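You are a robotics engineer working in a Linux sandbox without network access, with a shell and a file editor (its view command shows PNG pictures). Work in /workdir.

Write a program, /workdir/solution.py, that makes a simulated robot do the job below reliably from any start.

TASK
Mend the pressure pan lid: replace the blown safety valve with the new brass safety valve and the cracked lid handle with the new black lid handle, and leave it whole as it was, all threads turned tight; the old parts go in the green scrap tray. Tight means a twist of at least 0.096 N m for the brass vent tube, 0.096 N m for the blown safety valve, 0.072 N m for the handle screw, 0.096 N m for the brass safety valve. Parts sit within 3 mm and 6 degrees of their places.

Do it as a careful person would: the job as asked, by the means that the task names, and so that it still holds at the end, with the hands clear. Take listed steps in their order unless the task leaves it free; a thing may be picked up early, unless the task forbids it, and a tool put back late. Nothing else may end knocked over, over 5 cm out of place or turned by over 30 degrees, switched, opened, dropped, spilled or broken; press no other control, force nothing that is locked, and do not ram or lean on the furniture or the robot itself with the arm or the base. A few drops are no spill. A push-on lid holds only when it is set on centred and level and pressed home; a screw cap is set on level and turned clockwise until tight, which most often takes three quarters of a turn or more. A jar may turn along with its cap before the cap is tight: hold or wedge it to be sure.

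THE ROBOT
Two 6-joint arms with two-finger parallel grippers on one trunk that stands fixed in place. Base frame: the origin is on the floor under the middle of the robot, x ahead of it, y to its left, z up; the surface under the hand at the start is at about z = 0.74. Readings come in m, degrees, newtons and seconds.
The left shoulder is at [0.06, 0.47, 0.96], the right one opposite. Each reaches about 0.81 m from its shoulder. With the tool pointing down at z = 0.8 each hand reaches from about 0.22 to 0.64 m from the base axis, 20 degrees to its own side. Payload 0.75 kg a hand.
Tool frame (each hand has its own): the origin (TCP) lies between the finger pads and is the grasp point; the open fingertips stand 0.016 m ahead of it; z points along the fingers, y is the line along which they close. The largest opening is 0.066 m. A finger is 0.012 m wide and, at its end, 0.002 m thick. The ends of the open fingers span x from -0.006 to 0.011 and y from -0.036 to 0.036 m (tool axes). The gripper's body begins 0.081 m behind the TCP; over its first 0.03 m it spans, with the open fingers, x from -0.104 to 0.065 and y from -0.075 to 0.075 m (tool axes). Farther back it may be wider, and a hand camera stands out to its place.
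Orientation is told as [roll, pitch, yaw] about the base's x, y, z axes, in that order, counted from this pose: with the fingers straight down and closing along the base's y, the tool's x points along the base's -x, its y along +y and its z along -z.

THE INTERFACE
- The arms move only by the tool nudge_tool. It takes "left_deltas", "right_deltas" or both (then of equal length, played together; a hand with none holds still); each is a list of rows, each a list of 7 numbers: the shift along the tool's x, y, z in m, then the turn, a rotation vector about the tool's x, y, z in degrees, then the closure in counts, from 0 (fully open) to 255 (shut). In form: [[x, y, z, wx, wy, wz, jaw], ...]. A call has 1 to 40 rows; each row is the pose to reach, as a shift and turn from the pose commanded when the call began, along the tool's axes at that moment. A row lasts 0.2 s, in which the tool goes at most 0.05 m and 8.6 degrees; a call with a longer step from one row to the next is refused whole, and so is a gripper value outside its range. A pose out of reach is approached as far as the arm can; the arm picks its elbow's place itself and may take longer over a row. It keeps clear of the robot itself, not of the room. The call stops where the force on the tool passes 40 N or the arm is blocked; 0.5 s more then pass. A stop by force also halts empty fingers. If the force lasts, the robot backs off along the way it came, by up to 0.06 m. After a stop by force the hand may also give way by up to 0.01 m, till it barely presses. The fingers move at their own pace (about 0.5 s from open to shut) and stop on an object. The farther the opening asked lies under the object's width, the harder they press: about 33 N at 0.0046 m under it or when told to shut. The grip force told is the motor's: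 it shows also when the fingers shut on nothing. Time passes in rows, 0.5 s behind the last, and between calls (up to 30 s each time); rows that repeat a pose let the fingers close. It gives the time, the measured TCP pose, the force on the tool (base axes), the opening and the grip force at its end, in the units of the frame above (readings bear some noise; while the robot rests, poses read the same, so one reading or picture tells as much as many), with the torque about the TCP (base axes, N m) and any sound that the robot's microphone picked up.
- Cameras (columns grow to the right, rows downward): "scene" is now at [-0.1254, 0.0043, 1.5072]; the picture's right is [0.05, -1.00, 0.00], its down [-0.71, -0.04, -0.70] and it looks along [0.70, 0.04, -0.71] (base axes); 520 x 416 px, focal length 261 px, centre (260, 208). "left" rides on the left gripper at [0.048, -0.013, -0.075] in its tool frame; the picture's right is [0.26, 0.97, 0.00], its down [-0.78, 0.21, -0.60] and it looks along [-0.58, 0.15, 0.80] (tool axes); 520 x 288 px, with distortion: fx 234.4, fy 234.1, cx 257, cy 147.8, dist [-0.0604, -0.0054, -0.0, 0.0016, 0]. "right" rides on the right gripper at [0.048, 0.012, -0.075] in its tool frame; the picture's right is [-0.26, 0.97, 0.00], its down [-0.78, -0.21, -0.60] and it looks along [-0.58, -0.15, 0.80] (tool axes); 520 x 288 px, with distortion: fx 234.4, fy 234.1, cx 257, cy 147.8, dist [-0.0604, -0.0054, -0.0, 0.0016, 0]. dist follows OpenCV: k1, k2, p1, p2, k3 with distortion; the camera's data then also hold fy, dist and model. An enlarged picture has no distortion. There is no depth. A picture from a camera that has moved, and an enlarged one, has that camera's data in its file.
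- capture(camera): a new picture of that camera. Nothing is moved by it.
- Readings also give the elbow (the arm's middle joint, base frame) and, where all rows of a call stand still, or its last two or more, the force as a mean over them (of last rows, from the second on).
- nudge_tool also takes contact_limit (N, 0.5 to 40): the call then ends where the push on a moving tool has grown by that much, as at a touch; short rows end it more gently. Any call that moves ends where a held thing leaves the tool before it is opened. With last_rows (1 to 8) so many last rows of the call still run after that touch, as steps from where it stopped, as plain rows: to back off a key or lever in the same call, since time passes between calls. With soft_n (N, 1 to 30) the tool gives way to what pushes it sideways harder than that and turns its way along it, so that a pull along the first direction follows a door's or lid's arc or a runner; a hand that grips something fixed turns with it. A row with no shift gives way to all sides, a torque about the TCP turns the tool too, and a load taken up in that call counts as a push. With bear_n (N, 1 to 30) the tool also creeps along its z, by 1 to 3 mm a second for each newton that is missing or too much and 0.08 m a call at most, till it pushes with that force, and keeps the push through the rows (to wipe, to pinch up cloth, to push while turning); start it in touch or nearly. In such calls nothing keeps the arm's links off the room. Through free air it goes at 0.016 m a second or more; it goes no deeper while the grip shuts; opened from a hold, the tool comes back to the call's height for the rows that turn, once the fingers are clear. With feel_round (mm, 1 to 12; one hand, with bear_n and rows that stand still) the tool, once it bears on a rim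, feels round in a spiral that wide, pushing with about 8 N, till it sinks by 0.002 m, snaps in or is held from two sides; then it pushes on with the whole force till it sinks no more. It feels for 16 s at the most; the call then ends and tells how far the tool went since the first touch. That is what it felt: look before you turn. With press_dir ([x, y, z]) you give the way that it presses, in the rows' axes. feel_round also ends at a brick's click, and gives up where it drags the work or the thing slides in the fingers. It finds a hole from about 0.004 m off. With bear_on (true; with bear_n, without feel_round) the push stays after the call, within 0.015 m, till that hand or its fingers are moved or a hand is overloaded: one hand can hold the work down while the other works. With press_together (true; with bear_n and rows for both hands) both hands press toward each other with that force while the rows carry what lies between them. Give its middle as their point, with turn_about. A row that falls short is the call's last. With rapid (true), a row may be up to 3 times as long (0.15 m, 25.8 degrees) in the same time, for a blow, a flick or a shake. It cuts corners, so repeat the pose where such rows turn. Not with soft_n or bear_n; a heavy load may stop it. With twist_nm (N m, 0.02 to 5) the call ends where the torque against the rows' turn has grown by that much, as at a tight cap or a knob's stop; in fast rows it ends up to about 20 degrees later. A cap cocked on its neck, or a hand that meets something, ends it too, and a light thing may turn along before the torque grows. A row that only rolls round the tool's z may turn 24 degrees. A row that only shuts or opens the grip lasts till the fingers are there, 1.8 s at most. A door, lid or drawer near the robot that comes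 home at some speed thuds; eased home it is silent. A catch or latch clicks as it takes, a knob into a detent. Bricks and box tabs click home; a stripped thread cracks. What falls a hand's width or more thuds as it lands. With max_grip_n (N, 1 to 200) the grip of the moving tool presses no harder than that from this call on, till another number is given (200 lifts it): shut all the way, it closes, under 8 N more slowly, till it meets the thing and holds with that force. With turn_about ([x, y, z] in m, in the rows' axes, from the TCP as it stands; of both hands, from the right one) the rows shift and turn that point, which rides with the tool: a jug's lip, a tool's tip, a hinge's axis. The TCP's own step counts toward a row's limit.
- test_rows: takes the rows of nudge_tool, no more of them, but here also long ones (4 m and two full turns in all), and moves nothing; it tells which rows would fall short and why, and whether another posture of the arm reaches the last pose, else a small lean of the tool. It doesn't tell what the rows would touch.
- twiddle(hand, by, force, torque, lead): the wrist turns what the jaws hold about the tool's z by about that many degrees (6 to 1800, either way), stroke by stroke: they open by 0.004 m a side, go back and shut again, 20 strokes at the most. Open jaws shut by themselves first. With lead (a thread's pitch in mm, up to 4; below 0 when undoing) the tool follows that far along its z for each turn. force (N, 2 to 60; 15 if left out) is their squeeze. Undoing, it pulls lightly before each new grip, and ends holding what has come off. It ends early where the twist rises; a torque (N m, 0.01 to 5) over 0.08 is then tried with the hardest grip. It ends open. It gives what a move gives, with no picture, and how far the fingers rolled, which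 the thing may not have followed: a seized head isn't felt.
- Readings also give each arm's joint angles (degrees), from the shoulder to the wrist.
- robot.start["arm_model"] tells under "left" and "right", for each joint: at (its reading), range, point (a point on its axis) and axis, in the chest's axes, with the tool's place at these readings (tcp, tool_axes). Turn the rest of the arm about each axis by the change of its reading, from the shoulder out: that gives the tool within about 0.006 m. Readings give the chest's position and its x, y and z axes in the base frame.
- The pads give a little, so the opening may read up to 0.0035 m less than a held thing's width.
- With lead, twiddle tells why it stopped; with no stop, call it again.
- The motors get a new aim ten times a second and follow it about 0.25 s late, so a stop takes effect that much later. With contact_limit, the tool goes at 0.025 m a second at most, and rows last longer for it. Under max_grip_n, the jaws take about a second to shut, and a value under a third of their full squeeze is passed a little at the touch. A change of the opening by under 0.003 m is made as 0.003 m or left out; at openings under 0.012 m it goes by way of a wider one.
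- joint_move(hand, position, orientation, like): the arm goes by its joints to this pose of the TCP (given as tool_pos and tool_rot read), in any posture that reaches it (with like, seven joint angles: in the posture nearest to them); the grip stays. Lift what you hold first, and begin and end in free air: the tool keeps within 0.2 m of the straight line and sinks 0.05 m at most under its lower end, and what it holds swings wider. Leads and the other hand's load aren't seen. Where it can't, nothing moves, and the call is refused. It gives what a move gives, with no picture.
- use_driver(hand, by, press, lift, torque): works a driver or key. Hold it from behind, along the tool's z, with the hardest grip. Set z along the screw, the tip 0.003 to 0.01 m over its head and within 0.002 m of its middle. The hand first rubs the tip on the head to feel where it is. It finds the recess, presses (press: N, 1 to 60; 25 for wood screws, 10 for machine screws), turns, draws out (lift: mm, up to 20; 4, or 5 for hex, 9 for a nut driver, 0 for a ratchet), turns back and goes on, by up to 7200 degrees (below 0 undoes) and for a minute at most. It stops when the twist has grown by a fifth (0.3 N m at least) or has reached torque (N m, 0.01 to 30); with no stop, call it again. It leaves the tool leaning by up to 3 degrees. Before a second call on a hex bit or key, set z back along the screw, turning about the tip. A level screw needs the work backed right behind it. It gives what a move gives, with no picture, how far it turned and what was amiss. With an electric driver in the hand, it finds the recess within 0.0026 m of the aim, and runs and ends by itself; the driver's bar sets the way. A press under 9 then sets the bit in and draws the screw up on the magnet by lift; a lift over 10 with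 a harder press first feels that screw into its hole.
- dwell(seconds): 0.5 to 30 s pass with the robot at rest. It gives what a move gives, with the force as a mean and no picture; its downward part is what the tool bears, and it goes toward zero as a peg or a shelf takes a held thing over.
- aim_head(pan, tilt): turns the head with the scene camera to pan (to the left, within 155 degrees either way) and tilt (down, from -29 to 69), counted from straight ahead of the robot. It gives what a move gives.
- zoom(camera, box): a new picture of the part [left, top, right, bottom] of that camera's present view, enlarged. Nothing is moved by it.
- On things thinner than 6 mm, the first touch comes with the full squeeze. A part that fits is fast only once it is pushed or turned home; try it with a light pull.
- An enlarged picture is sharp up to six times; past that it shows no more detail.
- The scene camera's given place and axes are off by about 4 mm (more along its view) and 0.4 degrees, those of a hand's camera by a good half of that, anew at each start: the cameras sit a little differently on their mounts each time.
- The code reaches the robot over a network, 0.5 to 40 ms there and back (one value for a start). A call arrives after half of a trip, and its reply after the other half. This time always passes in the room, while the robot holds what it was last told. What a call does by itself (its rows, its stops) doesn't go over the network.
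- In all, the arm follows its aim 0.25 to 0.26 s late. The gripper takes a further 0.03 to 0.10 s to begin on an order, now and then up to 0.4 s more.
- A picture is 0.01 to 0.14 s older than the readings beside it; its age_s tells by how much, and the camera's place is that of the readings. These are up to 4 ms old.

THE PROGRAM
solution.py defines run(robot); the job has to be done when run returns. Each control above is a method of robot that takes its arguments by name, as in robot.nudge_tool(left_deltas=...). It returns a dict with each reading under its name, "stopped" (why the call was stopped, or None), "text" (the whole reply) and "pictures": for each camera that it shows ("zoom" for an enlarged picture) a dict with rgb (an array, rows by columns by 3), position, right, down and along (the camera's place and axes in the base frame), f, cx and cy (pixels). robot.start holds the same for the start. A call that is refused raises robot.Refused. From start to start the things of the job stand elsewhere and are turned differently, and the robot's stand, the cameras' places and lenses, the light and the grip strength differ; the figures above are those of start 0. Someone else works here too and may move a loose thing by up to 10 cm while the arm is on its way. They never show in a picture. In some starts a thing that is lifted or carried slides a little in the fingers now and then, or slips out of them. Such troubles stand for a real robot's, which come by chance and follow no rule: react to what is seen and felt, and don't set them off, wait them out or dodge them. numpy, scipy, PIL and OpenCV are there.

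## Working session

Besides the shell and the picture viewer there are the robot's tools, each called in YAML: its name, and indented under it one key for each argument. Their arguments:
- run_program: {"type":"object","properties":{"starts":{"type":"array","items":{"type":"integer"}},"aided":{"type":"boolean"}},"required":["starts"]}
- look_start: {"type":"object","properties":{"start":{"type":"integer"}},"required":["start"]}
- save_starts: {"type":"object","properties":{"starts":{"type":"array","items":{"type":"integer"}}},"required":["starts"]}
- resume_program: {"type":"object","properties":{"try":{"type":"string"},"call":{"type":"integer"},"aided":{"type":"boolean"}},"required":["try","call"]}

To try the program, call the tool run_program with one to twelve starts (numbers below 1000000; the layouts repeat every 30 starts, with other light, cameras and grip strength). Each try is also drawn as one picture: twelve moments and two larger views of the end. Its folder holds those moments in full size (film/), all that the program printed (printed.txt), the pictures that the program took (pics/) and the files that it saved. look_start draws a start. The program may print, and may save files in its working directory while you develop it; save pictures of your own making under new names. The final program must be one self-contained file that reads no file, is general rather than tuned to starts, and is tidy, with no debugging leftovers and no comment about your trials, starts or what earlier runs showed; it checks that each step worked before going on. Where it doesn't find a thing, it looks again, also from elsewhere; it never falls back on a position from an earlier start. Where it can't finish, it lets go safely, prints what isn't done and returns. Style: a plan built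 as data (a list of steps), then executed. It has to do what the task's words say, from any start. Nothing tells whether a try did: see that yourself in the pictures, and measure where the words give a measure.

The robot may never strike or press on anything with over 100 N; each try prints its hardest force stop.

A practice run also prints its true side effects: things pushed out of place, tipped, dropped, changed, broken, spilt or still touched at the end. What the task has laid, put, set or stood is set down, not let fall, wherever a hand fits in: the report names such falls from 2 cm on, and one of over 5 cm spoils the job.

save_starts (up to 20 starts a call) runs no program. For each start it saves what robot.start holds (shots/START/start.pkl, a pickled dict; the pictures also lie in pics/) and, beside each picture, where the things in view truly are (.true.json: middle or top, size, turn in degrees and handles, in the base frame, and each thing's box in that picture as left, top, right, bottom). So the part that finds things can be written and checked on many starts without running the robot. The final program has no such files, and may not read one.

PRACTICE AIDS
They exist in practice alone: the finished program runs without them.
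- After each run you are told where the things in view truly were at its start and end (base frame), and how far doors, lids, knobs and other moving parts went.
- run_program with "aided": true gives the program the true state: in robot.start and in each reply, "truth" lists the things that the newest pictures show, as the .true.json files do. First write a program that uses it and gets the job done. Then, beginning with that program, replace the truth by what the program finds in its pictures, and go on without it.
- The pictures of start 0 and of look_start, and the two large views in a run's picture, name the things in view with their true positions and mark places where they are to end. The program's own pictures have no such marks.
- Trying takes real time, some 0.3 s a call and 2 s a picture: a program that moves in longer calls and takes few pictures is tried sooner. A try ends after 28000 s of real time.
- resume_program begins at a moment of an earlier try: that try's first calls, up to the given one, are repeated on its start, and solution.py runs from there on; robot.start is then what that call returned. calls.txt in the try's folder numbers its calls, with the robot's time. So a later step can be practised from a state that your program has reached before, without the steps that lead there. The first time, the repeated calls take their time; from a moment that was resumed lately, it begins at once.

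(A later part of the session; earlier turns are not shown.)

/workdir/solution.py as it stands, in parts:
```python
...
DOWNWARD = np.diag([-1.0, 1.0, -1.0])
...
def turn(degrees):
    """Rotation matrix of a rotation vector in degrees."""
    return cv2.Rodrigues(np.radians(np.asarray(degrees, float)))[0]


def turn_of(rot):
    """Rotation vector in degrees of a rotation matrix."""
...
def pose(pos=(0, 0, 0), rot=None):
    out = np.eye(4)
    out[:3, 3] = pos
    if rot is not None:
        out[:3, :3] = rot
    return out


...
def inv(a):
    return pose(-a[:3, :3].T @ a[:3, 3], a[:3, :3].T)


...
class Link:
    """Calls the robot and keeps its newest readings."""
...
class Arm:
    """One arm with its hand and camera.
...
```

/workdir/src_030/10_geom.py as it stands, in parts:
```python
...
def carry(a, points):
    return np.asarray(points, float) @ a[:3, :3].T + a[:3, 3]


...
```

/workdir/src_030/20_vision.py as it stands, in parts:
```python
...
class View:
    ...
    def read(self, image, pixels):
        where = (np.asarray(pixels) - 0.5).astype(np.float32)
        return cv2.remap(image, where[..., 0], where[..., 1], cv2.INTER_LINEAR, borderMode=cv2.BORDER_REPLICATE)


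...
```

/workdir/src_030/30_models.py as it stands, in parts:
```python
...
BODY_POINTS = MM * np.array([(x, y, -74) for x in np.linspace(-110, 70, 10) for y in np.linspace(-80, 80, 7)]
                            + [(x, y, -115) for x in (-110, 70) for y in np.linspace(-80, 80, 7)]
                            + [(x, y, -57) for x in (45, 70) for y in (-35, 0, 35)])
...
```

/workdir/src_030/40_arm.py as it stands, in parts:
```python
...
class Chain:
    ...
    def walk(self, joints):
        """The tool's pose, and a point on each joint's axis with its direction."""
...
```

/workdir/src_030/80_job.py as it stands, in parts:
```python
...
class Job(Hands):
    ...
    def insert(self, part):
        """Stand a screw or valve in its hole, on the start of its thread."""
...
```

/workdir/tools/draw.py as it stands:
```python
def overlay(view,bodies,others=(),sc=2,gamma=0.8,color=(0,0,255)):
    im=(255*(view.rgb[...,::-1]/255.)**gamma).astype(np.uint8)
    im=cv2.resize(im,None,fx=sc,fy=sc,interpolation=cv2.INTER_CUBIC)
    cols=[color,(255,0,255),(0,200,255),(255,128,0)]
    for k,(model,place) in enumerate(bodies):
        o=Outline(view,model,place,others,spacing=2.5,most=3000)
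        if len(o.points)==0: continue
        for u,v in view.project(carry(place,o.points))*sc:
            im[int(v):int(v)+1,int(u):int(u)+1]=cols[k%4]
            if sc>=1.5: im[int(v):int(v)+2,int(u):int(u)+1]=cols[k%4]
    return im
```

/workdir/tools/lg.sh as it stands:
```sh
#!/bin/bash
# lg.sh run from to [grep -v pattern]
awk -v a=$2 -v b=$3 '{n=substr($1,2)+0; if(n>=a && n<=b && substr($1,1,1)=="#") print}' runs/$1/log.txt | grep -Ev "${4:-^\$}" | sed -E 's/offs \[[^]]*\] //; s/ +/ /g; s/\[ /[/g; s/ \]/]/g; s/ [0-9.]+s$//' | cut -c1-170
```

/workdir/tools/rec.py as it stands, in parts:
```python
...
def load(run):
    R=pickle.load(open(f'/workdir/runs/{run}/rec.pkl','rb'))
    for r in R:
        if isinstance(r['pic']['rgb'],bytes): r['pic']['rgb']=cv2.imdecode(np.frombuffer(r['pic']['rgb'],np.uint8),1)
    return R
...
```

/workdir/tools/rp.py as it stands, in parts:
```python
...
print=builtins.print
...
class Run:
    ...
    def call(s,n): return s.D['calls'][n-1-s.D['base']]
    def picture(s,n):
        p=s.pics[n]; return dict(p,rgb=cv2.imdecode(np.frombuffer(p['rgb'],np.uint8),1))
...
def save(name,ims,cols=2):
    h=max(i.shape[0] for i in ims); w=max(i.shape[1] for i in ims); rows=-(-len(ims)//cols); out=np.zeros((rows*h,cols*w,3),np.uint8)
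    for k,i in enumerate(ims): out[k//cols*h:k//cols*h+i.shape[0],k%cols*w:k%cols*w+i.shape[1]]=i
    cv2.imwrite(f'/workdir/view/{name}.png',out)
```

View /workdir/runs/030_start47/film.png

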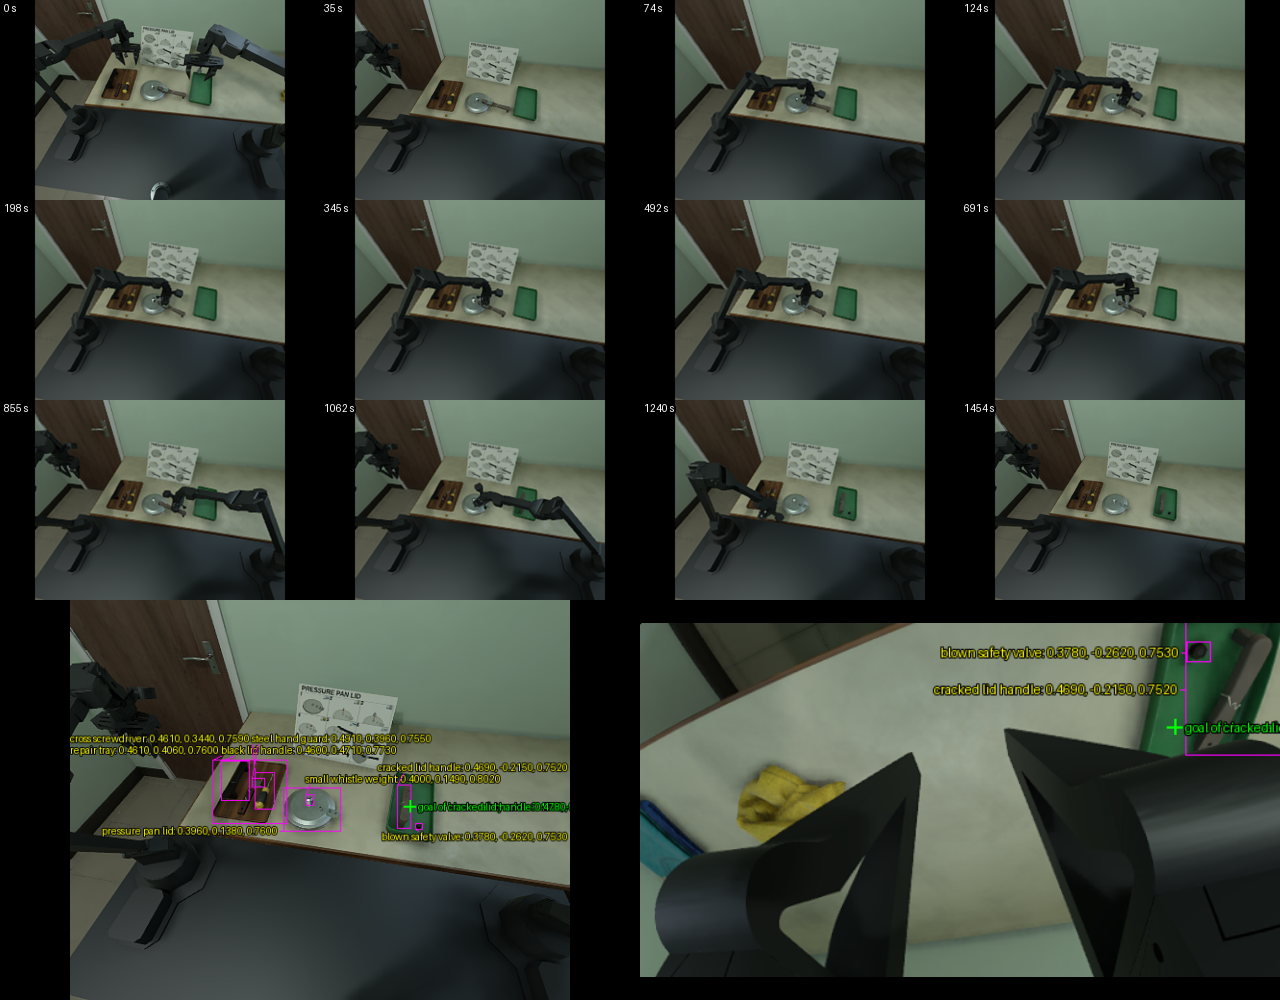

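```bash
cd /workdir; cat > /tmp/w/a3.py <<'EOF'
import sys; sys.path.insert(0,'/workdir/tools')
from rp import *
R=Run('030_start47'); job=R.job; arm=job.left
for n in (668,675,685,703,704,714,721,733,747):
    c=R.call(n); job.link.now=c['reply']; arm.read()
    T,pts,ax=arm.chain.walk(arm.joints)
    p=carry(T,BODY_POINTS); k=p[:,0].argmin()
    print(n,arm.joints,'minx',p[k]*1e3,BODY_POINTS[k]*1e3,'wrist',pts[4]*1e3,pts[5]*1e3,'tool axes',T[:3,0].round(2)*100,T[:3,1]*100,T[:3,2]*100)
# plate edge from the scene picture
import pickle
st=pickle.load(open('/workdir/shots/0/start.pkl','rb')); print(st.keys()); print(st['arm_model'].keys(), {k:v for k,v in st['arm_model']['left'].items()})
EOF
python3 /tmp/w/a3.py
```

```text
668 [ 60.5  17.8 133.4 -37.   57.1 -23.4] minx [123.4 209.3 826.2] [-110.  -80. -115.] wrist [204.5 215.2 964.3] [233.6 270.9 880.6] tool axes [28. 75. 60.] [ 91.7 -39.4   5.7] [ 27.9  53.2 -80. ]
675 [ 60.6  17.8 133.3 -41.1  54.8 -23.1] minx [126.6 211.5 824.4] [-110.  -80. -115.] wrist [203.9 214.7 964.8] [239.5 266.1 880.8] tool axes [32. 74. 59.] [ 88.3 -45.9   9.4] [ 34.   49.  -80.2]
685 [ 60.5  18.1 133.3 -42.4  54.1 -22.7] minx [128.3 212.4 822.3] [-110.  -80. -115.] wrist [204.4 214.9 963.4] [241.6 265.4 879.5] tool axes [33. 74. 59.] [ 87.5 -47.3  10.4] [ 35.5  48.1 -80.1]
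703 [ 59.3  17.2 133.4 -38.5  49.  -29.5] minx [121.7 209.1 834.1] [-110.  -80. -115.] wrist [209.6 218.3 967.8] [241.6 260.6 877.5] tool axes [41. 76. 50.] [ 86.  -50.6   6.8] [ 30.5  40.4 -86.2]
704 [ 59.2  17.1 133.3 -38.3  48.7 -29.6] minx [121.9 208.  835. ] [-110.  -80. -115.] wrist [210.  218.2 968.5] [241.8 259.8 877.9] tool axes [41. 77. 50.] [ 86.  -50.5   7.1] [ 30.5  39.7 -86.6]
714 [ 60.3  16.6 134.3 -36.4  56.  -24.2] minx [120.4 211.4 831.2] [-110.  -80. -115.] wrist [203.  219.6 968.2] [231.5 273.5 883.1] tool axes [29. 76. 58.] [ 91.6 -39.8   5.5] [ 27.2  51.4 -81.3]
721 [ 59.8  16.1 135.  -40.   55.  -23.2] minx [125.1 218.1 829.2] [-110.  -80. -115.] wrist [203.6 223.7 968.9] [236.8 276.1 884.6] tool axes [30. 75. 59.] [ 89.8 -43.2   8.6] [ 31.8  50.  -80.5]
733 [ 58.6  14.1 138.6 -42.2  54.6 -21.9] minx [123.2 237.4 829.1] [-110.  -80. -115.] wrist [199.9 240.8 969.8] [234.1 294.8 886.8] tool axes [29. 74. 60.] [ 89.8 -43.1   9. ] [ 32.7  51.5 -79.2]
747 [ 57.6  13.1 140.1 -44.6  38.2 -21.8] minx [117.4 220.1 836.3] [-110.  -80. -115.] wrist [199.8 249.6 970.6] [235.8 277.4 876.4] tool axes [39. 83. 40.] [ 85.2 -49.1  18.2] [ 34.5  26.5 -90. ]
dict_keys(['stopped', 'text', 't', 'left_tool_pos', 'left_tool_rot', 'left_wrist_force', 'left_torque', 'left_opening', 'left_grip_force', 'left_joint angles', 'left_elbow', 'right_tool_pos', 'right_tool_rot', 'right_wrist_force', 'right_torque', 'right_opening', 'right_grip_force', 'right_joint angles', 'right_elbow', 'chest position', 'chest axes', 'head pan, tilt', 'pictures', 'arm_model'])
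dict_keys(['left', 'right']) {'at': [51.41, 13.68, 0.01, 77.95, -0.06, 89.31, 51.17], 'range': [[-175.0, 175.0], [-104.0, 70.0], [0.0, 0.0], [2.0, 178.0], [-175.0, 175.0], [-105.0, 126.0], [-175.0, 175.0]], 'point': [[0.06, 0.47, -0.048], [0.06, 0.47, 0.0], [0.06, 0.47, 0.0], [0.1403, 0.3693, 0.2774], [0.2651, 0.2131, 0.2717], [0.3274, 0.1349, 0.2689], [0.3264, 0.1363, 0.1642]], 'axis': [[0.0, 0.0, -1.0], [0.7816, 0.6238, 0.0], [0.0, 0.0, 0.0], [0.7816, 0.6238, 0.0], [-0.6235, 0.7813, 0.0284], [0.7816, 0.6238, 0.0011], [0.0093, -0.0134, 0.9999]], 'slides': [False, False, False, False, False, False, False], 'tcp': [0.3256, 0.1376, 0.0692], 'tool_axes': [[-1.0, 0.0033, 0.0086], [0.0034, 0.9999, 0.0134], [-0.0085, 0.0134, -0.9999]]}
```

View /workdir/runs/030_start47/film/10_1240s.png

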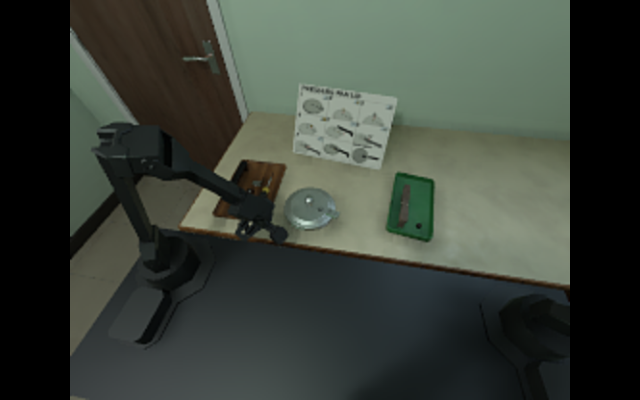

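```bash
cd /workdir; cp solution.py /tmp/w/solution_030.py; cat > exp/stand.py <<'EOF'
def run(robot):
    link=Link(robot); arm=Arm(link,'left'); start=arm.told
    def test(goal):
        step=inv(start)@goal
        r=robot.test_rows(left_deltas=[[float(x) for x in (*step[:3,3],*turn_of(step[:3,:3]),0)]])
        return r
    r=test(pose((0.15,0.25,0.76),DOWNWARD)); print({k:v for k,v in r.items() if k!='pictures'})
    r=test(pose((0.3,0.2,0.9),DOWNWARD)); print({k:v for k,v in r.items() if k!='pictures'})
    good=r['text']
    out=open('out.txt','w')
    for yaw in (0,-90,90):
      for y in (0.2,):
        for z in (0.74,0.77,0.80,0.85):
            for x in np.arange(0.12,0.32,0.02):
                r=test(pose((x,y,z),turn((0,0,yaw))@DOWNWARD))
                print(yaw,y,z,round(x,2),r['text'][:300].replace('\n',' | '),file=out)
EOF
cat src/*.py exp/stand.py > solution.py
```

```text
(no output)
```

run_program:
  starts: [0]

```text
start 0: the program ran to its end; ended at 2 s after 122 calls; force stops 0; side effects: none; picture: runs/031_start0/film.png
truly, at the start (base frame, m): pressure pan lid middle [0.438, 0.129, 0.76], turned -87.0 degrees; black lid handle middle [0.442, 0.469, 0.773], turned -2.0 degrees; steel hand guard middle [0.442, 0.041, 0.801], turned -87.0 degrees; small whistle weight middle [0.437, 0.14, 0.802], turned -87.0 degrees; handle screw middle [0.441, 0.055, 0.785], turned -87.0 degrees; cracked lid handle middle [0.444, -0.003, 0.769], turned -87.0 degrees; scrap tray top [0.463, -0.25, 0.744], turned -79.0 degrees; green scrap tray middle [0.463, -0.25, 0.755], turned -79.0 degrees; cross screwdriver middle [0.437, 0.343, 0.759], turned -2.0 degrees; repair tray middle [0.44, 0.405, 0.76], turned -92.0 degrees
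truly, at the end (base frame, m): pressure pan lid middle [0.438, 0.129, 0.76], turned -87.0 degrees; black lid handle middle [0.442, 0.469, 0.773], turned -2.0 degrees; steel hand guard middle [0.442, 0.041, 0.801], turned -87.0 degrees; small whistle weight middle [0.437, 0.14, 0.802], turned -87.0 degrees; handle screw middle [0.441, 0.055, 0.785], turned -87.0 degrees; cracked lid handle middle [0.444, -0.003, 0.769], turned -87.0 degrees; scrap tray top [0.463, -0.25, 0.744], turned -79.0 degrees; green scrap tray middle [0.463, -0.25, 0.755], turned -79.0 degrees; cross screwdriver middle [0.437, 0.343, 0.759], turned -2.0 degrees; repair tray middle [0.44, 0.405, 0.76], turned -92.0 degrees
{'stopped': None, 'text': "left hand would fall short: row 1 (row 1: the arm would meet the robot's body; short by 0.076 m and 0.0 degrees; no clear posture reaches the last pose from here)", 'left hand would fall short': "row 1 (row 1: the arm would meet the robot's body; short by 0.076 m and 0.0 degrees; no clear posture reaches the last pose from here)"}
{'stopped': None, 'text': 'every row is in reach', 'every row is in reach': ''}
```

```bash
cd /workdir; sed -E 's/left hand would fall short: row 1 \(row 1: //; s/; no clear.*//' runs/031_start0/out.txt | awk '{print}' | cut -c1-110 | grep -v "every row" | head -80
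```

```text
0 0.2 0.74 0.12 the arm would meet the robot's body; short by 0.115 m and 0.0 degrees
0 0.2 0.74 0.14 the arm would meet the robot's body; short by 0.093 m and 0.0 degrees
0 0.2 0.74 0.16 the arm would meet the robot's body; short by 0.068 m and 0.0 degrees
0 0.2 0.74 0.18 the arm would meet the robot's body; short by 0.049 m and 0.0 degrees
0 0.2 0.74 0.2 the arm would meet the robot's body; short by 0.026 m and 0.0 degrees
0 0.2 0.74 0.22 the arm would meet the robot's body; short by 0.025 m and 0.0 degrees
0 0.2 0.77 0.12 the arm would meet the robot's body; short by 0.104 m and 0.0 degrees
0 0.2 0.77 0.14 the arm would meet the robot's body; short by 0.081 m and 0.0 degrees
0 0.2 0.77 0.16 the arm would meet the robot's body; short by 0.056 m and 0.0 degrees
0 0.2 0.77 0.18 the arm would meet the robot's body; short by 0.03 m and 0.0 degrees
0 0.2 0.77 0.2 the arm would meet the robot's body; short by 0.006 m and 0.0 degrees
0 0.2 0.8 0.12 the arm would meet the robot's body; short by 0.069 m and 0.0 degrees
0 0.2 0.8 0.14 the arm would meet the robot's body; short by 0.066 m and 0.0 degrees
0 0.2 0.8 0.16 the arm would meet the robot's body; short by 0.045 m and 0.0 degrees
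0 0.2 0.8 0.18 the arm would meet the robot's body; short by 0.019 m and 0.0 degrees
-90 0.2 0.74 0.12 the arm would meet the robot's body; short by 0.137 m and 34.0 degrees
-90 0.2 0.74 0.14 the arm would meet the robot's body; short by 0.131 m and 34.0 degrees
-90 0.2 0.74 0.16 the arm would meet the robot's body; short by 0.111 m and 29.0 degrees
-90 0.2 0.74 0.18 the arm would meet the robot's body; short by 0.094 m and 25.0 degrees
-90 0.2 0.74 0.2 the arm would meet the robot's body; short by 0.076 m and 21.0 degrees
-90 0.2 0.74 0.22 the arm would meet the robot's body; short by 0.052 m and 15.0 degrees
-90 0.2 0.74 0.24 the arm would meet the robot's body; short by 0.021 m and 6.0 degrees
-90 0.2 0.77 0.12 the arm would meet the robot's body; short by 0.103 m and 27.0 degrees
-90 0.2 0.77 0.14 the arm would meet the robot's body; short by 0.098 m and 27.0 degrees
-90 0.2 0.77 0.16 the arm would meet the robot's body; short by 0.094 m and 26.0 degrees
-90 0.2 0.77 0.18 the arm would meet the robot's body; short by 0.075 m and 22.0 degrees
-90 0.2 0.77 0.2 the arm would meet the robot's body; short by 0.055 m and 17.0 degrees
-90 0.2 0.77 0.22 the arm would meet the robot's body; short by 0.034 m and 10.0 degrees
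-90 0.2 0.8 0.12 the arm would meet the robot's body; short by 0.068 m and 19.0 degrees
-90 0.2 0.8 0.14 the arm would meet the robot's body; short by 0.065 m and 19.0 degrees
-90 0.2 0.8 0.16 the arm would meet the robot's body; short by 0.063 m and 19.0 degrees
-90 0.2 0.8 0.18 the arm would meet the robot's body; short by 0.058 m and 18.0 degrees
-90 0.2 0.8 0.2 the arm would meet the robot's body; short by 0.037 m and 12.0 degrees
-90 0.2 0.8 0.22 the arm would meet the robot's body; short by 0.014 m and 5.0 degrees
90 0.2 0.74 0.12 the arm would meet the robot's body; short by 0.137 m and 34.0 degrees
90 0.2 0.74 0.14 the arm would meet the robot's body; short by 0.131 m and 34.0 degrees
90 0.2 0.74 0.16 the arm would meet the robot's body; short by 0.111 m and 30.0 degrees
90 0.2 0.74 0.18 the arm would meet the robot's body; short by 0.094 m and 26.0 degrees
90 0.2 0.74 0.2 the arm would meet the robot's body; short by 0.075 m and 20.0 degrees
90 0.2 0.74 0.22 the arm would meet the robot's body; short by 0.051 m and 14.0 degrees
90 0.2 0.74 0.24 the arm would meet the robot's body; short by 0.021 m and 6.0 degrees
90 0.2 0.77 0.12 the arm would meet the robot's body; short by 0.103 m and 28.0 degrees
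90 0.2 0.77 0.14 the arm would meet the robot's body; short by 0.099 m and 28.0 degrees
90 0.2 0.77 0.16 the arm would meet the robot's body; short by 0.094 m and 27.0 degrees
90 0.2 0.77 0.18 the arm would meet the robot's body; short by 0.075 m and 22.0 degrees
90 0.2 0.77 0.2 the arm would meet the robot's body; short by 0.055 m and 17.0 degrees
90 0.2 0.77 0.22 the arm would meet the robot's body; short by 0.032 m and 10.0 degrees
90 0.2 0.8 0.12 the arm would meet the robot's body; short by 0.068 m and 19.0 degrees
90 0.2 0.8 0.14 the arm would meet the robot's body; short by 0.065 m and 19.0 degrees
90 0.2 0.8 0.16 the arm would meet the robot's body; short by 0.063 m and 19.0 degrees
90 0.2 0.8 0.18 the arm would meet the robot's body; short by 0.058 m and 18.0 degrees
90 0.2 0.8 0.2 the arm would meet the robot's body; short by 0.036 m and 12.0 degrees
90 0.2 0.8 0.22 the arm would meet the robot's body; short by 0.014 m and 5.0 degrees
```

```bash
cd /workdir; tools/lg.sh 030_start31 345 375 'guesses' | head -40; echo ......; tools/lg.sh 030_start31 470 530 'guesses|settle|line_up' | head -60
```

```text
#345 settle 3 [0.6 -0.4 0.2 0.1 0.3 -0.1]
#347 sight l lid 0.88 n906 w0 [-0.2 0.1 -0.1 -0. -0. -0.1] at 437 154 y-119.4 TRUE 428 140 760 y-119 t0
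#347 refit l inner screw 0.85 n225 w0 moved [-0. -0.1 0.2 -0.2 0.2 -0.1] on lid [85.9 -0.5 57.3] y101 t0 TRUE 392 74 790 y-123 t0
#347 line_up 0 [0.6 -0.2 -12.2 0.3 0.5 -0.2]
#348 plumb off 1.6 F [-2.2 2.3 1.5]
#355 line_up 7 [-1.4 1.9 -3. 0.9 0.9 0.2]
#357 sink 2 left 1.1 xyz [394. 76. 796.1] F [0.7 -1.2 2.8]
#358 grip l 0.0 7.8 32.8
#359 plumb off -3.2 F [2.1 -3.6 -4.5]
#360 follows False [0.76, 0.76]
#361 plumb off -0.7 F [6.5 -8. -2.9]
#362 refit l inner screw 0.93 n158 w0 moved [-0.2 0.1 -0.6 -0.9 -0.5 -0.] on left [3.2 -0. 13.9] y89 t1 TRUE 391 76 813 y-124 t1
#362 >>> Setback in 'stand the inner screw in the rack': a place is out of the left arm's reach
#363 bear 0 xyz [391.9 78. 819.4] F [5.9 -6.2 -0.8]
#364 plumb off -1.0 F [6.3 -6.1 -3.2]
#365 refit l inner screw 0.93 n160 w0 moved [-0. 0. 0. -0.2 -0.1 -0.] on left [3.2 0. 13.9] y89 t1 TRUE 389 77 824 y-124 t1
#365 PUT left inner screw repair tray [-70.4 0. 22.] -30 cost 0.2 lean 0 open 23 q [13. 23. 118. 6. 38. -99.]
#368 travel l 3 to [409. 378.7 810.2] miss [-1.6 0.1 -2.3 0.4 0.4 0.3]
#370 sight l repair tray 0.93 n636 w0 [-0.9 -5.1 -2.1 -0.3 0.2 -0.3] at 480 389 y6.4 TRUE 479 379 760 y-83 t0
#371 refit l inner screw 0.95 n156 w0 moved [0. -0. -0.1 0.1 -0.1 -0.] on left [3.2 0. 13.8] y89 t0 TRUE 411 375 807 y-130 t1
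#372 travel l 1 to [409.2 378.2 796.9] miss [-1.2 -0.9 -0.3 -0.2 0.1 -0.4]
#374 settle 1 [0.2 -0.3 0.6 -0. -0.1 0.1]
......
#473 sight l lid 0.68 n660 w0 [-0.3 -0.1 -0. -0. 0.1 -0.1] at 436 158 y-118.6 TRUE 428 140 760 y-119 t0
#473 refit l guard 0.79 n426 w0 moved [0.6 -0. 0.2 0. 0.3 0.2] on lid [0.6 1.2 0.2] y0 t0 TRUE 386 62 801 y-119 t0
#477 plumb off 1.4 F [-0.6 1.4 2.3]
#483 sink 2 left 2.5 xyz [381.2 49.8 800.2] F [2.5 -3.3 2.3]
#484 grip l 0.0 32.8 33.4
#485 plumb off 1.0 F [7.9 -9.1 -2.7]
#486 refit l guard 0.71 n294 w0 moved [-1.1 0.6 -0.7 0.8 0.9 -2.5] on left [-121.1 5. 76.] y-2 t1 TRUE 388 62 826 y-116 t2
#486 PUT left guard repair tray [160. -10. -46.] 180 cost 0.3 lean 1 open 48 q [9. 38. 92. 7. 49. 14.]
#488 STOPPED stopped in row 8 (left hand): the held thing left the tool; the commanded pose is now the measured one
#488 >>> Setback in 'lay the guard in the repair tray': the left arm stopped: stopped in row 8 (left hand): the held thing left the tool; the commanded pose is now the me
#489 bear 0 xyz [472.4 162.6 845.3] F [-1.7 1.2 -0.9]
#490 plumb off -0.2 F [7.1 -4.1 -3.2]
#491 grip l 0.0 0.0 25.9
#491 SET DOWN guard 3 None True
#491 SEARCH guard [([454.0, 116.0, 779.0], 0)]
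#493 travel l 1 to [280. 549.9 1064.] miss [1.7 0.7 -1. 0.7 1. 0.]
#505 travel l 1 to [435.4 208.7 940.] miss [3.9 -4.1 5.7 -0.6 -0.7 0.1]
#507 travel l 1 to [560.1 279.4 840.3] miss [2.2 -3.8 4.8 -0.2 -0.5 -0.4]
#509 travel l 1 to [545.5 306.3 825.1] miss [-0.2 -0.4 3. 0.2 -0.4 -0.2]
#510 sight l repair tray 0.88 n429 w0 [-2. 0.1 -1.6 0.1 0.3 -0.3] at 479 389 y6.4 TRUE 478 379 760 y-83 t0
#511 identify guard [560.1 279.4 765.] True [67. 67. 37. 38. 72. 70. 78. 65. 62. 77. 46. 39. 39. 37. 66. 44. 35. 37. 68. 33. 40. 39.] [543.6 306.7 751.8] t1 repair tray T
#511 FOUND guard repair tray
#511 STEP 6 lay the guard in the repair tray t 869.1 real 1865
#511 STEP 7 lay the cracked handle in the scrap tray t 869.1 real 1865
#513 travel l 1 to [280. 549.9 1064.] miss [2.8 0.8 -1.7 0.3 1.3 -0.4]
#515 travel r 4 to [363.3 28.6 870.8] miss [-1.9 3. 5.9 0.8 0.2 0.1]
#517 sight r lid 0.55 n664 w0 [13.8 8.4 -3.1 -0. -1.5 -0.9] at 437 151 y-118.9 TRUE 428 140 760 y-119 t0
#517 refit r cracked handle 0.89 n412 w0 moved [-2.2 -4.3 -0.5 -0.4 -0.3 -1.4] on lid [-1.6 0.3 -1.1] y-2 t0 TRUE 364 24 769 y-119 t0
#517 TAKE right cracked handle cost 0.7 lean 7 open 44 tip [171.3 0. 35.9] q [58. 47. 69. 0. 58. 0.]
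#518 travel r 1 to [348.6 6.8 821.3] miss [0.3 -0.4 3.9 0.3 -0.1 0.1]
#520 sight r lid 0.50 n406 w0 [1.1 4.9 -0.1 0.1 -0. 0.2] at 437 152 y-118.7 TRUE 428 140 760 y-119 t0
#520 refit r cracked handle 0.90 n473 w0 moved [-1. -0.9 -0.8 1.3 -0.2 -0.6] on lid [-2.4 1.7 -2.] y-3 t1 TRUE 364 24 769 y-119 t0
#523 sight r lid 0.54 n391 w0 [0.7 -0.3 -0.1 0.1 0. 0.1] at 436 151 y-118.6 TRUE 428 140 760 y-119 t0
#523 refit r cracked handle 0.91 n497 w0 moved [-1.2 0.2 -0.6 -0.4 0.4 -0.1] on lid [-3.8 1.7 -2.] y-3 t0 TRUE 364 24 769 y-119 t0
#527 plumb off 0.7 F [0. 0.4 1.6]
#530 sink 2 left 0.6 xyz [348.9 8.9 775.] F [-1. -0.6 2.2]
```

```bash
cd /workdir; tools/lg.sh 030_start31 491 511 'settle|line_up' | head -30; tools/lg.sh 030_start41 484 560 'settle|line_up|guesses' | head -50; cat > /tmp/w/pv.py <<'EOF'
import sys; sys.path.insert(0,'/workdir/tools')
from rp import *
R=Run(sys.argv[1]); ims=[]; sc=float(sys.argv[2]); cols=int(sys.argv[3])
for a in sys.argv[4:]:
    ns=range(int(a.split('-')[0]),int(a.split('-')[-1])+1)
    for n in ns:
        if n in R.pics:
            im=cv2.resize(R.picture(n)['rgb'][...,::-1],None,fx=sc,fy=sc,interpolation=cv2.INTER_AREA if sc<1 else cv2.INTER_CUBIC).copy(); cv2.putText(im,str(n),(5,20),0,0.6,(0,255,255),2); ims.append(im)
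save('pv',ims,cols)
EOF
python3 /tmp/w/pv.py 030_start31 0.8 3 494-511
```

```text
#491 grip l 0.0 0.0 25.9
#491 SET DOWN guard 3 None True
#491 SEARCH guard [([454.0, 116.0, 779.0], 0)]
#493 travel l 1 to [280. 549.9 1064.] miss [1.7 0.7 -1. 0.7 1. 0.]
#504 guesses 496 [484.6 174.5] 0.91@560,279 0.89@492,272 0.88@462,268
#504 guesses 497 [261.6 174.5] 0.90@348,259 0.85@238,180 0.73@259,135
#504 guesses 498 [707.6 174.5] 0.76@733,248 0.76@758,138 0.74@596,284
#504 guesses 499 [484.6 -48.5] 0.66@486,-151 0.65@442,56 0.64@374,-157
#504 guesses 500 [484.6 397.5] 0.85@592,286 0.81@566,450 0.74@534,293
#504 guesses 501 [261.6 -48.5] 0.92@238,-14 0.85@226,-20 0.80@237,18
#504 guesses 502 [261.6 397.5] 0.93@238,310 0.87@235,328 0.85@228,507
#504 guesses 503 [707.6 -48.5] 0.79@738,-151 0.78@789,0 0.73@794,-113
#504 guesses 504 [707.6 397.5] 0.76@605,292 0.67@597,286 0.64@639,296
#505 travel l 1 to [435.4 208.7 940.] miss [3.9 -4.1 5.7 -0.6 -0.7 0.1]
#506 guesses 506 [484.6 174.5] 0.87@591,247 0.86@519,270 0.82@488,98
#507 travel l 1 to [560.1 279.4 840.3] miss [2.2 -3.8 4.8 -0.2 -0.5 -0.4]
#509 travel l 1 to [545.5 306.3 825.1] miss [-0.2 -0.4 3. 0.2 -0.4 -0.2]
#510 sight l repair tray 0.88 n429 w0 [-2. 0.1 -1.6 0.1 0.3 -0.3] at 479 389 y6.4 TRUE 478 379 760 y-83 t0
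#511 identify guard [560.1 279.4 765.] True [67. 67. 37. 38. 72. 70. 78. 65. 62. 77. 46. 39. 39. 37. 66. 44. 35. 37. 68. 33. 40. 39.] [543.6 306.7 751.8] t1 repair tray T
#511 FOUND guard repair tray
#511 STEP 6 lay the guard in the repair tray t 869.1 real 1865
#511 STEP 7 lay the cracked handle in the scrap tray t 869.1 real 1865
#484 sink 2 left 0.4 xyz [423.7 78.8 798.1] F [-2.3 1.8 2.1]
#485 grip l 0.0 33.0 33.1
#486 plumb off -1.1 F [8.7 -9.2 -3.7]
#487 refit l guard 0.79 n325 w0 moved [-0.4 0.4 0.1 -0.1 -0.2 -1.6] on left [-121.5 1.9 73.1] y-1 t0 TRUE 436 90 824 y-111 t2
#487 PUT left guard repair tray [30. 90. -46.] -90 cost 0.3 lean 1 open 48 q [3. 45. 77. 5. 56. 95.]
#489 STOPPED stopped in row 11 (left hand): the held thing left the tool; the commanded pose is now the measured one
#489 >>> Setback in 'lay the guard in the repair tray': the left arm stopped: stopped in row 11 (left hand): the held thing left the tool; the commanded pose is now the m
#490 bear 0 xyz [534.5 263.5 845.] F [-2.7 1.8 -0.9]
#491 plumb off -3.2 F [5.9 -2.7 -3.9]
#492 grip l 0.0 0.0 25.7
#492 SET DOWN guard 3 None True
#492 SEARCH guard [([533.0, 227.0, 779.0], 0)]
#494 travel l 1 to [279.9 549.9 1064.] miss [0.8 -1.8 -2.9 0.5 0.7 -0.]
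#506 travel l 1 to [480.6 302.7 940.] miss [0.9 -3.4 3.3 -0.6 -0.8 -0.4]
#508 travel l 1 to [555. 386.7 842.3] miss [2.1 -0.8 3. -0.3 -0.1 -0.2]
#509 sight l repair tray 0.91 n247 w0 [-1.4 -0.9 -1.4 -0. 0.2 -0.3] at 533 463 y1.6 TRUE 540 455 760 y-89 t0
#511 travel l 1 to [551.1 390.1 842.] miss [-0.7 0.5 1.4 0.3 0.2 0.3]
#512 sight l repair tray 0.94 n411 w0 [-0.2 0.3 0.1 0. -0. -0.2] at 533 463 y1.5 TRUE 540 455 760 y-89 t0
#513 identify guard [555. 386.7 767.] False [28. 27. 40. 30. 33. 34. 41. 38. 37. 39. 38. 45. 47. 70. 40. 51. 35. 33. 66. 31. 42. 36.]
#514 travel l 1 to [509.1 344.3 834.1] miss [-2. -1. -0.5 -0.1 0.2 -0.8]
#516 travel l 1 to [527.5 363.6 848.2] miss [1.5 0.4 1.4 -0.2 -0.5 0.6]
#517 sight l repair tray 0.94 n377 w0 [-0. 0.9 -0.1 0. -0. 0.1] at 533 464 y1.6 TRUE 540 455 760 y-89 t0
#518 identify guard [509.1 344.3 758.8] False [4. 4. 45. 45. 46. 46. 47. 47. 50. 49. 35. 53. 52. 28. 46. 61. 61. 54. 47. 61. 61. 56.]
#519 travel l 1 to [583. 349.6 832.5] miss [1.5 -1.3 -0.5 0.2 -0.2 -0.6]
#521 travel l 1 to [580.5 369.8 831.] miss [-0.1 -0.7 2.6 -0.1 0. 0.4]
#522 sight l repair tray 0.95 n366 w0 [-0.1 -0. -0.2 0. -0. 0.1] at 533 464 y1.6 TRUE 540 455 760 y-89 t0
#523 identify guard [598.2 346.1 758.8] True [70. 70. 35. 51. 50. 29. 20. 22. 73. 77. 39. 54. 54. 39. 45. 65. 57. 22. 48. 52. 58. 55.] [595. 364. 757.] t84 repair tray TR
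#523 FOUND guard repair tray
#523 STEP 6 lay the guard in the repair tray t 902.9 real 1770
#523 STEP 7 lay the cracked handle in the scrap tray t 902.9 real 1770
#526 travel l 3 to [424.6 87.7 849.] miss [-0.9 -3.6 -0.8 -0.5 0.3 0.2]
#528 sight l lid 0.63 n394 w0 [0. 1.2 1.3 0.2 -0.2 0.3] at 462 194 y-109.1 TRUE 462 174 760 y-109 t0
#528 refit l cracked handle 0.89 n598 w0 moved [-0.1 0.5 -0.2 0. 0.2 0.2] on lid [-0.1 5.4 0.2] y-2 t0 TRUE 416 50 769 y-112 t0
#531 travel l 2 to [279.9 549.9 1064.] miss [1.1 0.8 -2.9 0.5 0.6 0.3]
#533 travel r 5 to [396.4 43.7 861.6] miss [-1.8 4.7 6. 0.9 0.2 0.1]
#535 sight r lid 0.49 n600 w0 [6.1 -1.6 -2.1 3. -1.6 3.2] at 459 193 y-108.9 TRUE 462 174 760 y-109 t0
#535 refit r cracked handle 0.79 n485 w0 moved [-2.5 -0.1 -0.7 0.3 -0.5 -0.5] on lid [-2.2 6.4 -1.4] y-3 t0 TRUE 416 50 769 y-112 t0
#535 TAKE right cracked handle cost 1.8 lean 22 open 44 tip [170.1 0. 37.1] q [55. 48. 69. 5. 42. -20.]
#536 travel r 1 to [401.2 36. 821.5] miss [-1.3 0.5 3.3 -0.1 -0. 0.1]
#538 sight r lid 0.58 n311 w0 [-0.6 1.3 -1.7 0.4 -0.2 -0.6] at 459 193 y-108.9 TRUE 462 174 760 y-109 t0
#538 refit r cracked handle 0.85 n481 w0 moved [1. 1.1 -0.3 0.2 -0. 0.7] on lid [-1.3 6.4 -1.7] y-2 t0 TRUE 416 50 769 y-112 t0
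#545 sight r lid 0.59 n406 w0 [0.3 0.1 0.1 -0.1 0.1 0.2] at 459 193 y-108.9 TRUE 462 174 760 y-109 t0
#545 refit r cracked handle 0.85 n509 w0 moved [-0.5 -0.4 -0. -0.1 0.2 -0.1] on lid [-1.9 6.2 -1.3] y-2 t0 TRUE 416 50 769 y-112 t0
#547 plumb off 0.7 F [-1.6 -0.8 2.1]
#552 sink 2 left -0.8 xyz [402.2 34.7 776.2] F [-1.9 -3.7 2.6]
#553 grip r 0.0 29.4 33.0
#554 plumb off -6.4 F [4.8 7.3 -5.9]
#555 refit r cracked handle 0.82 n331 w0 moved [-0.2 0.4 -0.2 -0. -0.1 -0.4] on right [-144.1 1.3 114.2] y0 t0 TRUE 416 49 786 y-112 t0
#555 PUT right cracked handle scrap tray [130. -24.2 -47.2] 180 cost 0.6 lean 10 open 45 q [32. 42. 81. -10. 49. 35.]
#558 travel r 3 to [520.7 -214.7 800.] miss [2.1 1.5 3.1 0.3 -0.6 0.3]
```

View /workdir/view/pv.png

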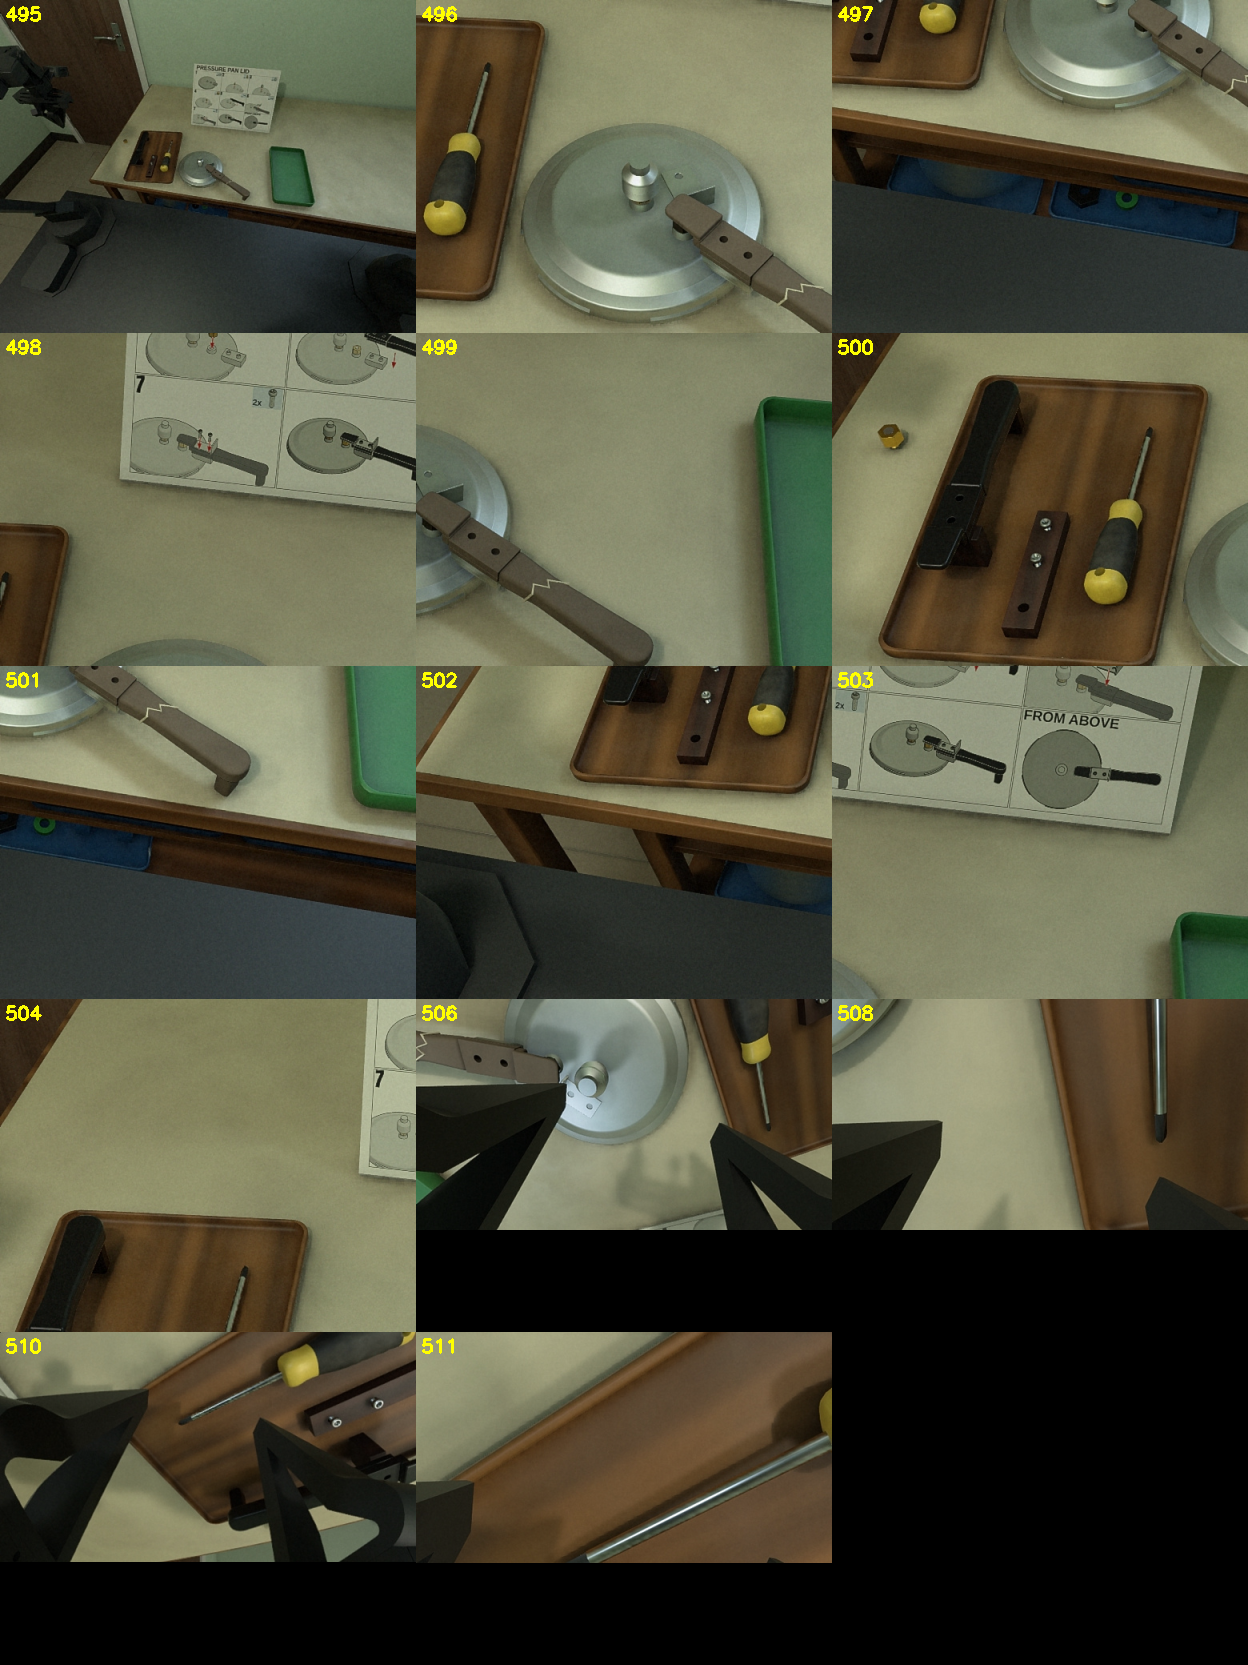

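```bash
cd /workdir; tools/lg.sh 030_start33 925 990 'guesses' | head -70
```

```text
#927 line_up 7 [-1.7 -0. -2.9 -0.3 1. -0.3]
#928 sink 1 left 0.2 xyz [427.7 403.2 758.8] F [-2. 0.7 2.7]
#929 grip l 0.0 7.8 33.8
#930 plumb off 0.5 F [3.8 -0.2 -5.1]
#931 refit l outer screw 0.95 n159 w0 moved [-0. 0.1 -0.7 1.3 -0.8 -0.] on left [4.5 0.1 13.] y150 t2 TRUE 420 408 779 y-101 t2
#931 PUT left outer screw lid [110.3 -0.3 56.8] -150 cost 1.7 lean 2 open 23 q [51. 42. 75. 1. 63. 145.]
#933 travel l 2 to [373.8 65.9 840.3] miss [3. -1.8 3.5 -0.9 -0.1 0.5]
#935 sight l lid 0.70 n1041 w0 [0.7 -1.4 0.9 -0.1 -0.1 -0.1] at 363 171 y-84.2 TRUE 366 164 760 y-83 t0
#936 refit l outer screw 0.85 n159 w0 moved [0.1 -0. -0.2 -0.2 -0.3 -0.] on left [4.6 0.1 12.7] y150 t1 TRUE 375 68 832 y-1 t2
#939 travel l 3 to [373.5 66. 827.1] miss [-0.9 0.6 -1.5 0.4 0.3 -0.2]
#942 settle 2 [0.2 -0.1 1. 0.5 0.2 -0.]
#944 sight l lid 0.73 n1034 w0 [-0.5 0.5 0.1 -0. -0. 0.2] at 363 171 y-84.1 TRUE 366 164 760 y-83 t0
#944 refit l outer screw 0.89 n239 w0 moved [0.1 -0. -0.1 0.1 0.3 -0.] on left [4.7 0.1 12.6] y150 t0 TRUE 376 66 804 y-1 t1
#950 line_up 6 [-0.4 0.7 -2.8 0.9 0.6 0.1]
#951 sink 1 left -0.0 xyz [373.1 63. 787.2] F [-2.6 3. 1.7]
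#952 plumb off 2.5 F [-4.5 5. 7.1]
#954 sink 2 left 3.6 xyz [374. 61.7 780.9] F [-1.9 2. 1.9]
#955 bear 2 xyz [373.7 66.6 795.4] F [0.1 0.1 -1.3]
#956 grip l 0.0233 23.7 0.0
#957 plumb off 1.0 F [2.7 -3.1 -4.4]
#959 sight l lid 0.72 n1153 w0 [-0.8 -0.2 0.1 -0.1 -0. 0.] at 363 172 y-84.1 TRUE 365 164 760 y-83 t0
#959 refit l outer screw 0.66 n221 w0 moved [-2.6 0.9 0.1 0.5 -2.2 0.] on lid [107.3 0.8 56.9] y-149 t2 TRUE 378 68 790 y-40 t9
#959 STEP 17 screw the outer screw in t 1525.5 real 2697
#963 travel l 4 to [374.7 65.3 830.6] miss [-0.5 0.5 -1.9 0.3 0.2 0.3]
#965 sight l lid 0.80 n926 w0 [1.8 0.8 0.2 0.1 -0.1 -0.1] at 363 171 y-84.1 TRUE 365 164 760 y-83 t0
#965 refit l outer screw 0.85 n225 w0 moved [-0.2 0.1 0.8 0.2 -2. -0.] on lid [107. 0.9 57.7] y-149 t4 TRUE 378 68 790 y-40 t9
#967 settle 1 [0.2 -0.2 0.4 -0. -0.2 0.]
#969 sight l lid 0.80 n736 w0 [0.3 0.2 -0.2 -0. 0. 0.2] at 363 171 y-84.0 TRUE 365 164 760 y-83 t0
#969 refit l outer screw 0.86 n223 w0 moved [-0.2 -0.1 0.5 0.1 -1.9 -0.] on lid [106.7 0.8 58.2] y-149 t6 TRUE 378 68 790 y-40 t9
#969 line_up 0 [0.3 -0.2 -11.3 -0. -0.2 0.2]
#970 plumb off 0.7 F [-3.3 3.3 1.7]
#972 line_up 2 [-0.2 0.8 -2.2 -0. -0.2 0.2]
#974 sink 2 left 1.6 xyz [375.7 64.3 795.5] F [-0.9 0.4 1.9]
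#976 sight l lid 0.75 n731 w0 [0. 0. -0. 0. -0. 0.] at 363 171 y-84.0 TRUE 365 164 760 y-83 t0
#976 refit l outer screw 0.91 n222 w0 moved [-0. -0.1 0.2 -0.2 -1.1 -0.] on lid [106.6 0.7 58.4] y-149 t7 TRUE 378 68 790 y-40 t9
#977 plumb off 0.9 F [-2.4 4. 2.4]
#977 line_up 0 [-0.4 0.4 -0.9 -0.2 -0.2 0.2]
#979 sight l lid 0.72 n723 w0 [-0.1 0. -0. 0. -0. -0.] at 363 171 y-84.0 TRUE 365 164 760 y-83 t0
#979 refit l outer screw 0.92 n222 w0 moved [0. 0. 0.1 0.1 -0.4 0.] on lid [106.6 0.7 58.5] y-149 t7 TRUE 378 68 790 y-40 t9
#979 engage 20 rise 6.5 wound 0 tip [0.7 0.3 56.5]
#980 STOPPED stopped in row 17 (left hand): the force on the tool passed its limit at 40 N (the readings are from after the stop); the commanded pose is now the measured 
#980 strokes 5 -19 19.0 xyz [374.1 60.9 797.5] F [0.9 -2.5 0.8] op 11.1 T -0.00 real 2737
#981 grip l 0.013 11.5 0.4
#982 roll 19.1 {} q -38.1 T -0.018 op 11.5
#984 sight l lid 0.30 n854 w0 [-0. 0. -0. 0. 0. 0.] at 363 171 y-84.0 TRUE 371 159 760 y-81 t0
#984 >>> Setback in 'screw the outer screw in': the lid is not where it was
#985 bear 0 xyz [373.4 60. 799.3] F [1.2 -2.1 -0.3]
#986 grip l None 11.5 0.3
#987 plumb off -0.5 F [3.8 -3.9 -3.7]
#990 travel l 2 to [280. 549.8 1064.] miss [2.6 -0.9 -1. 0.6 0.7 -0.1]
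```

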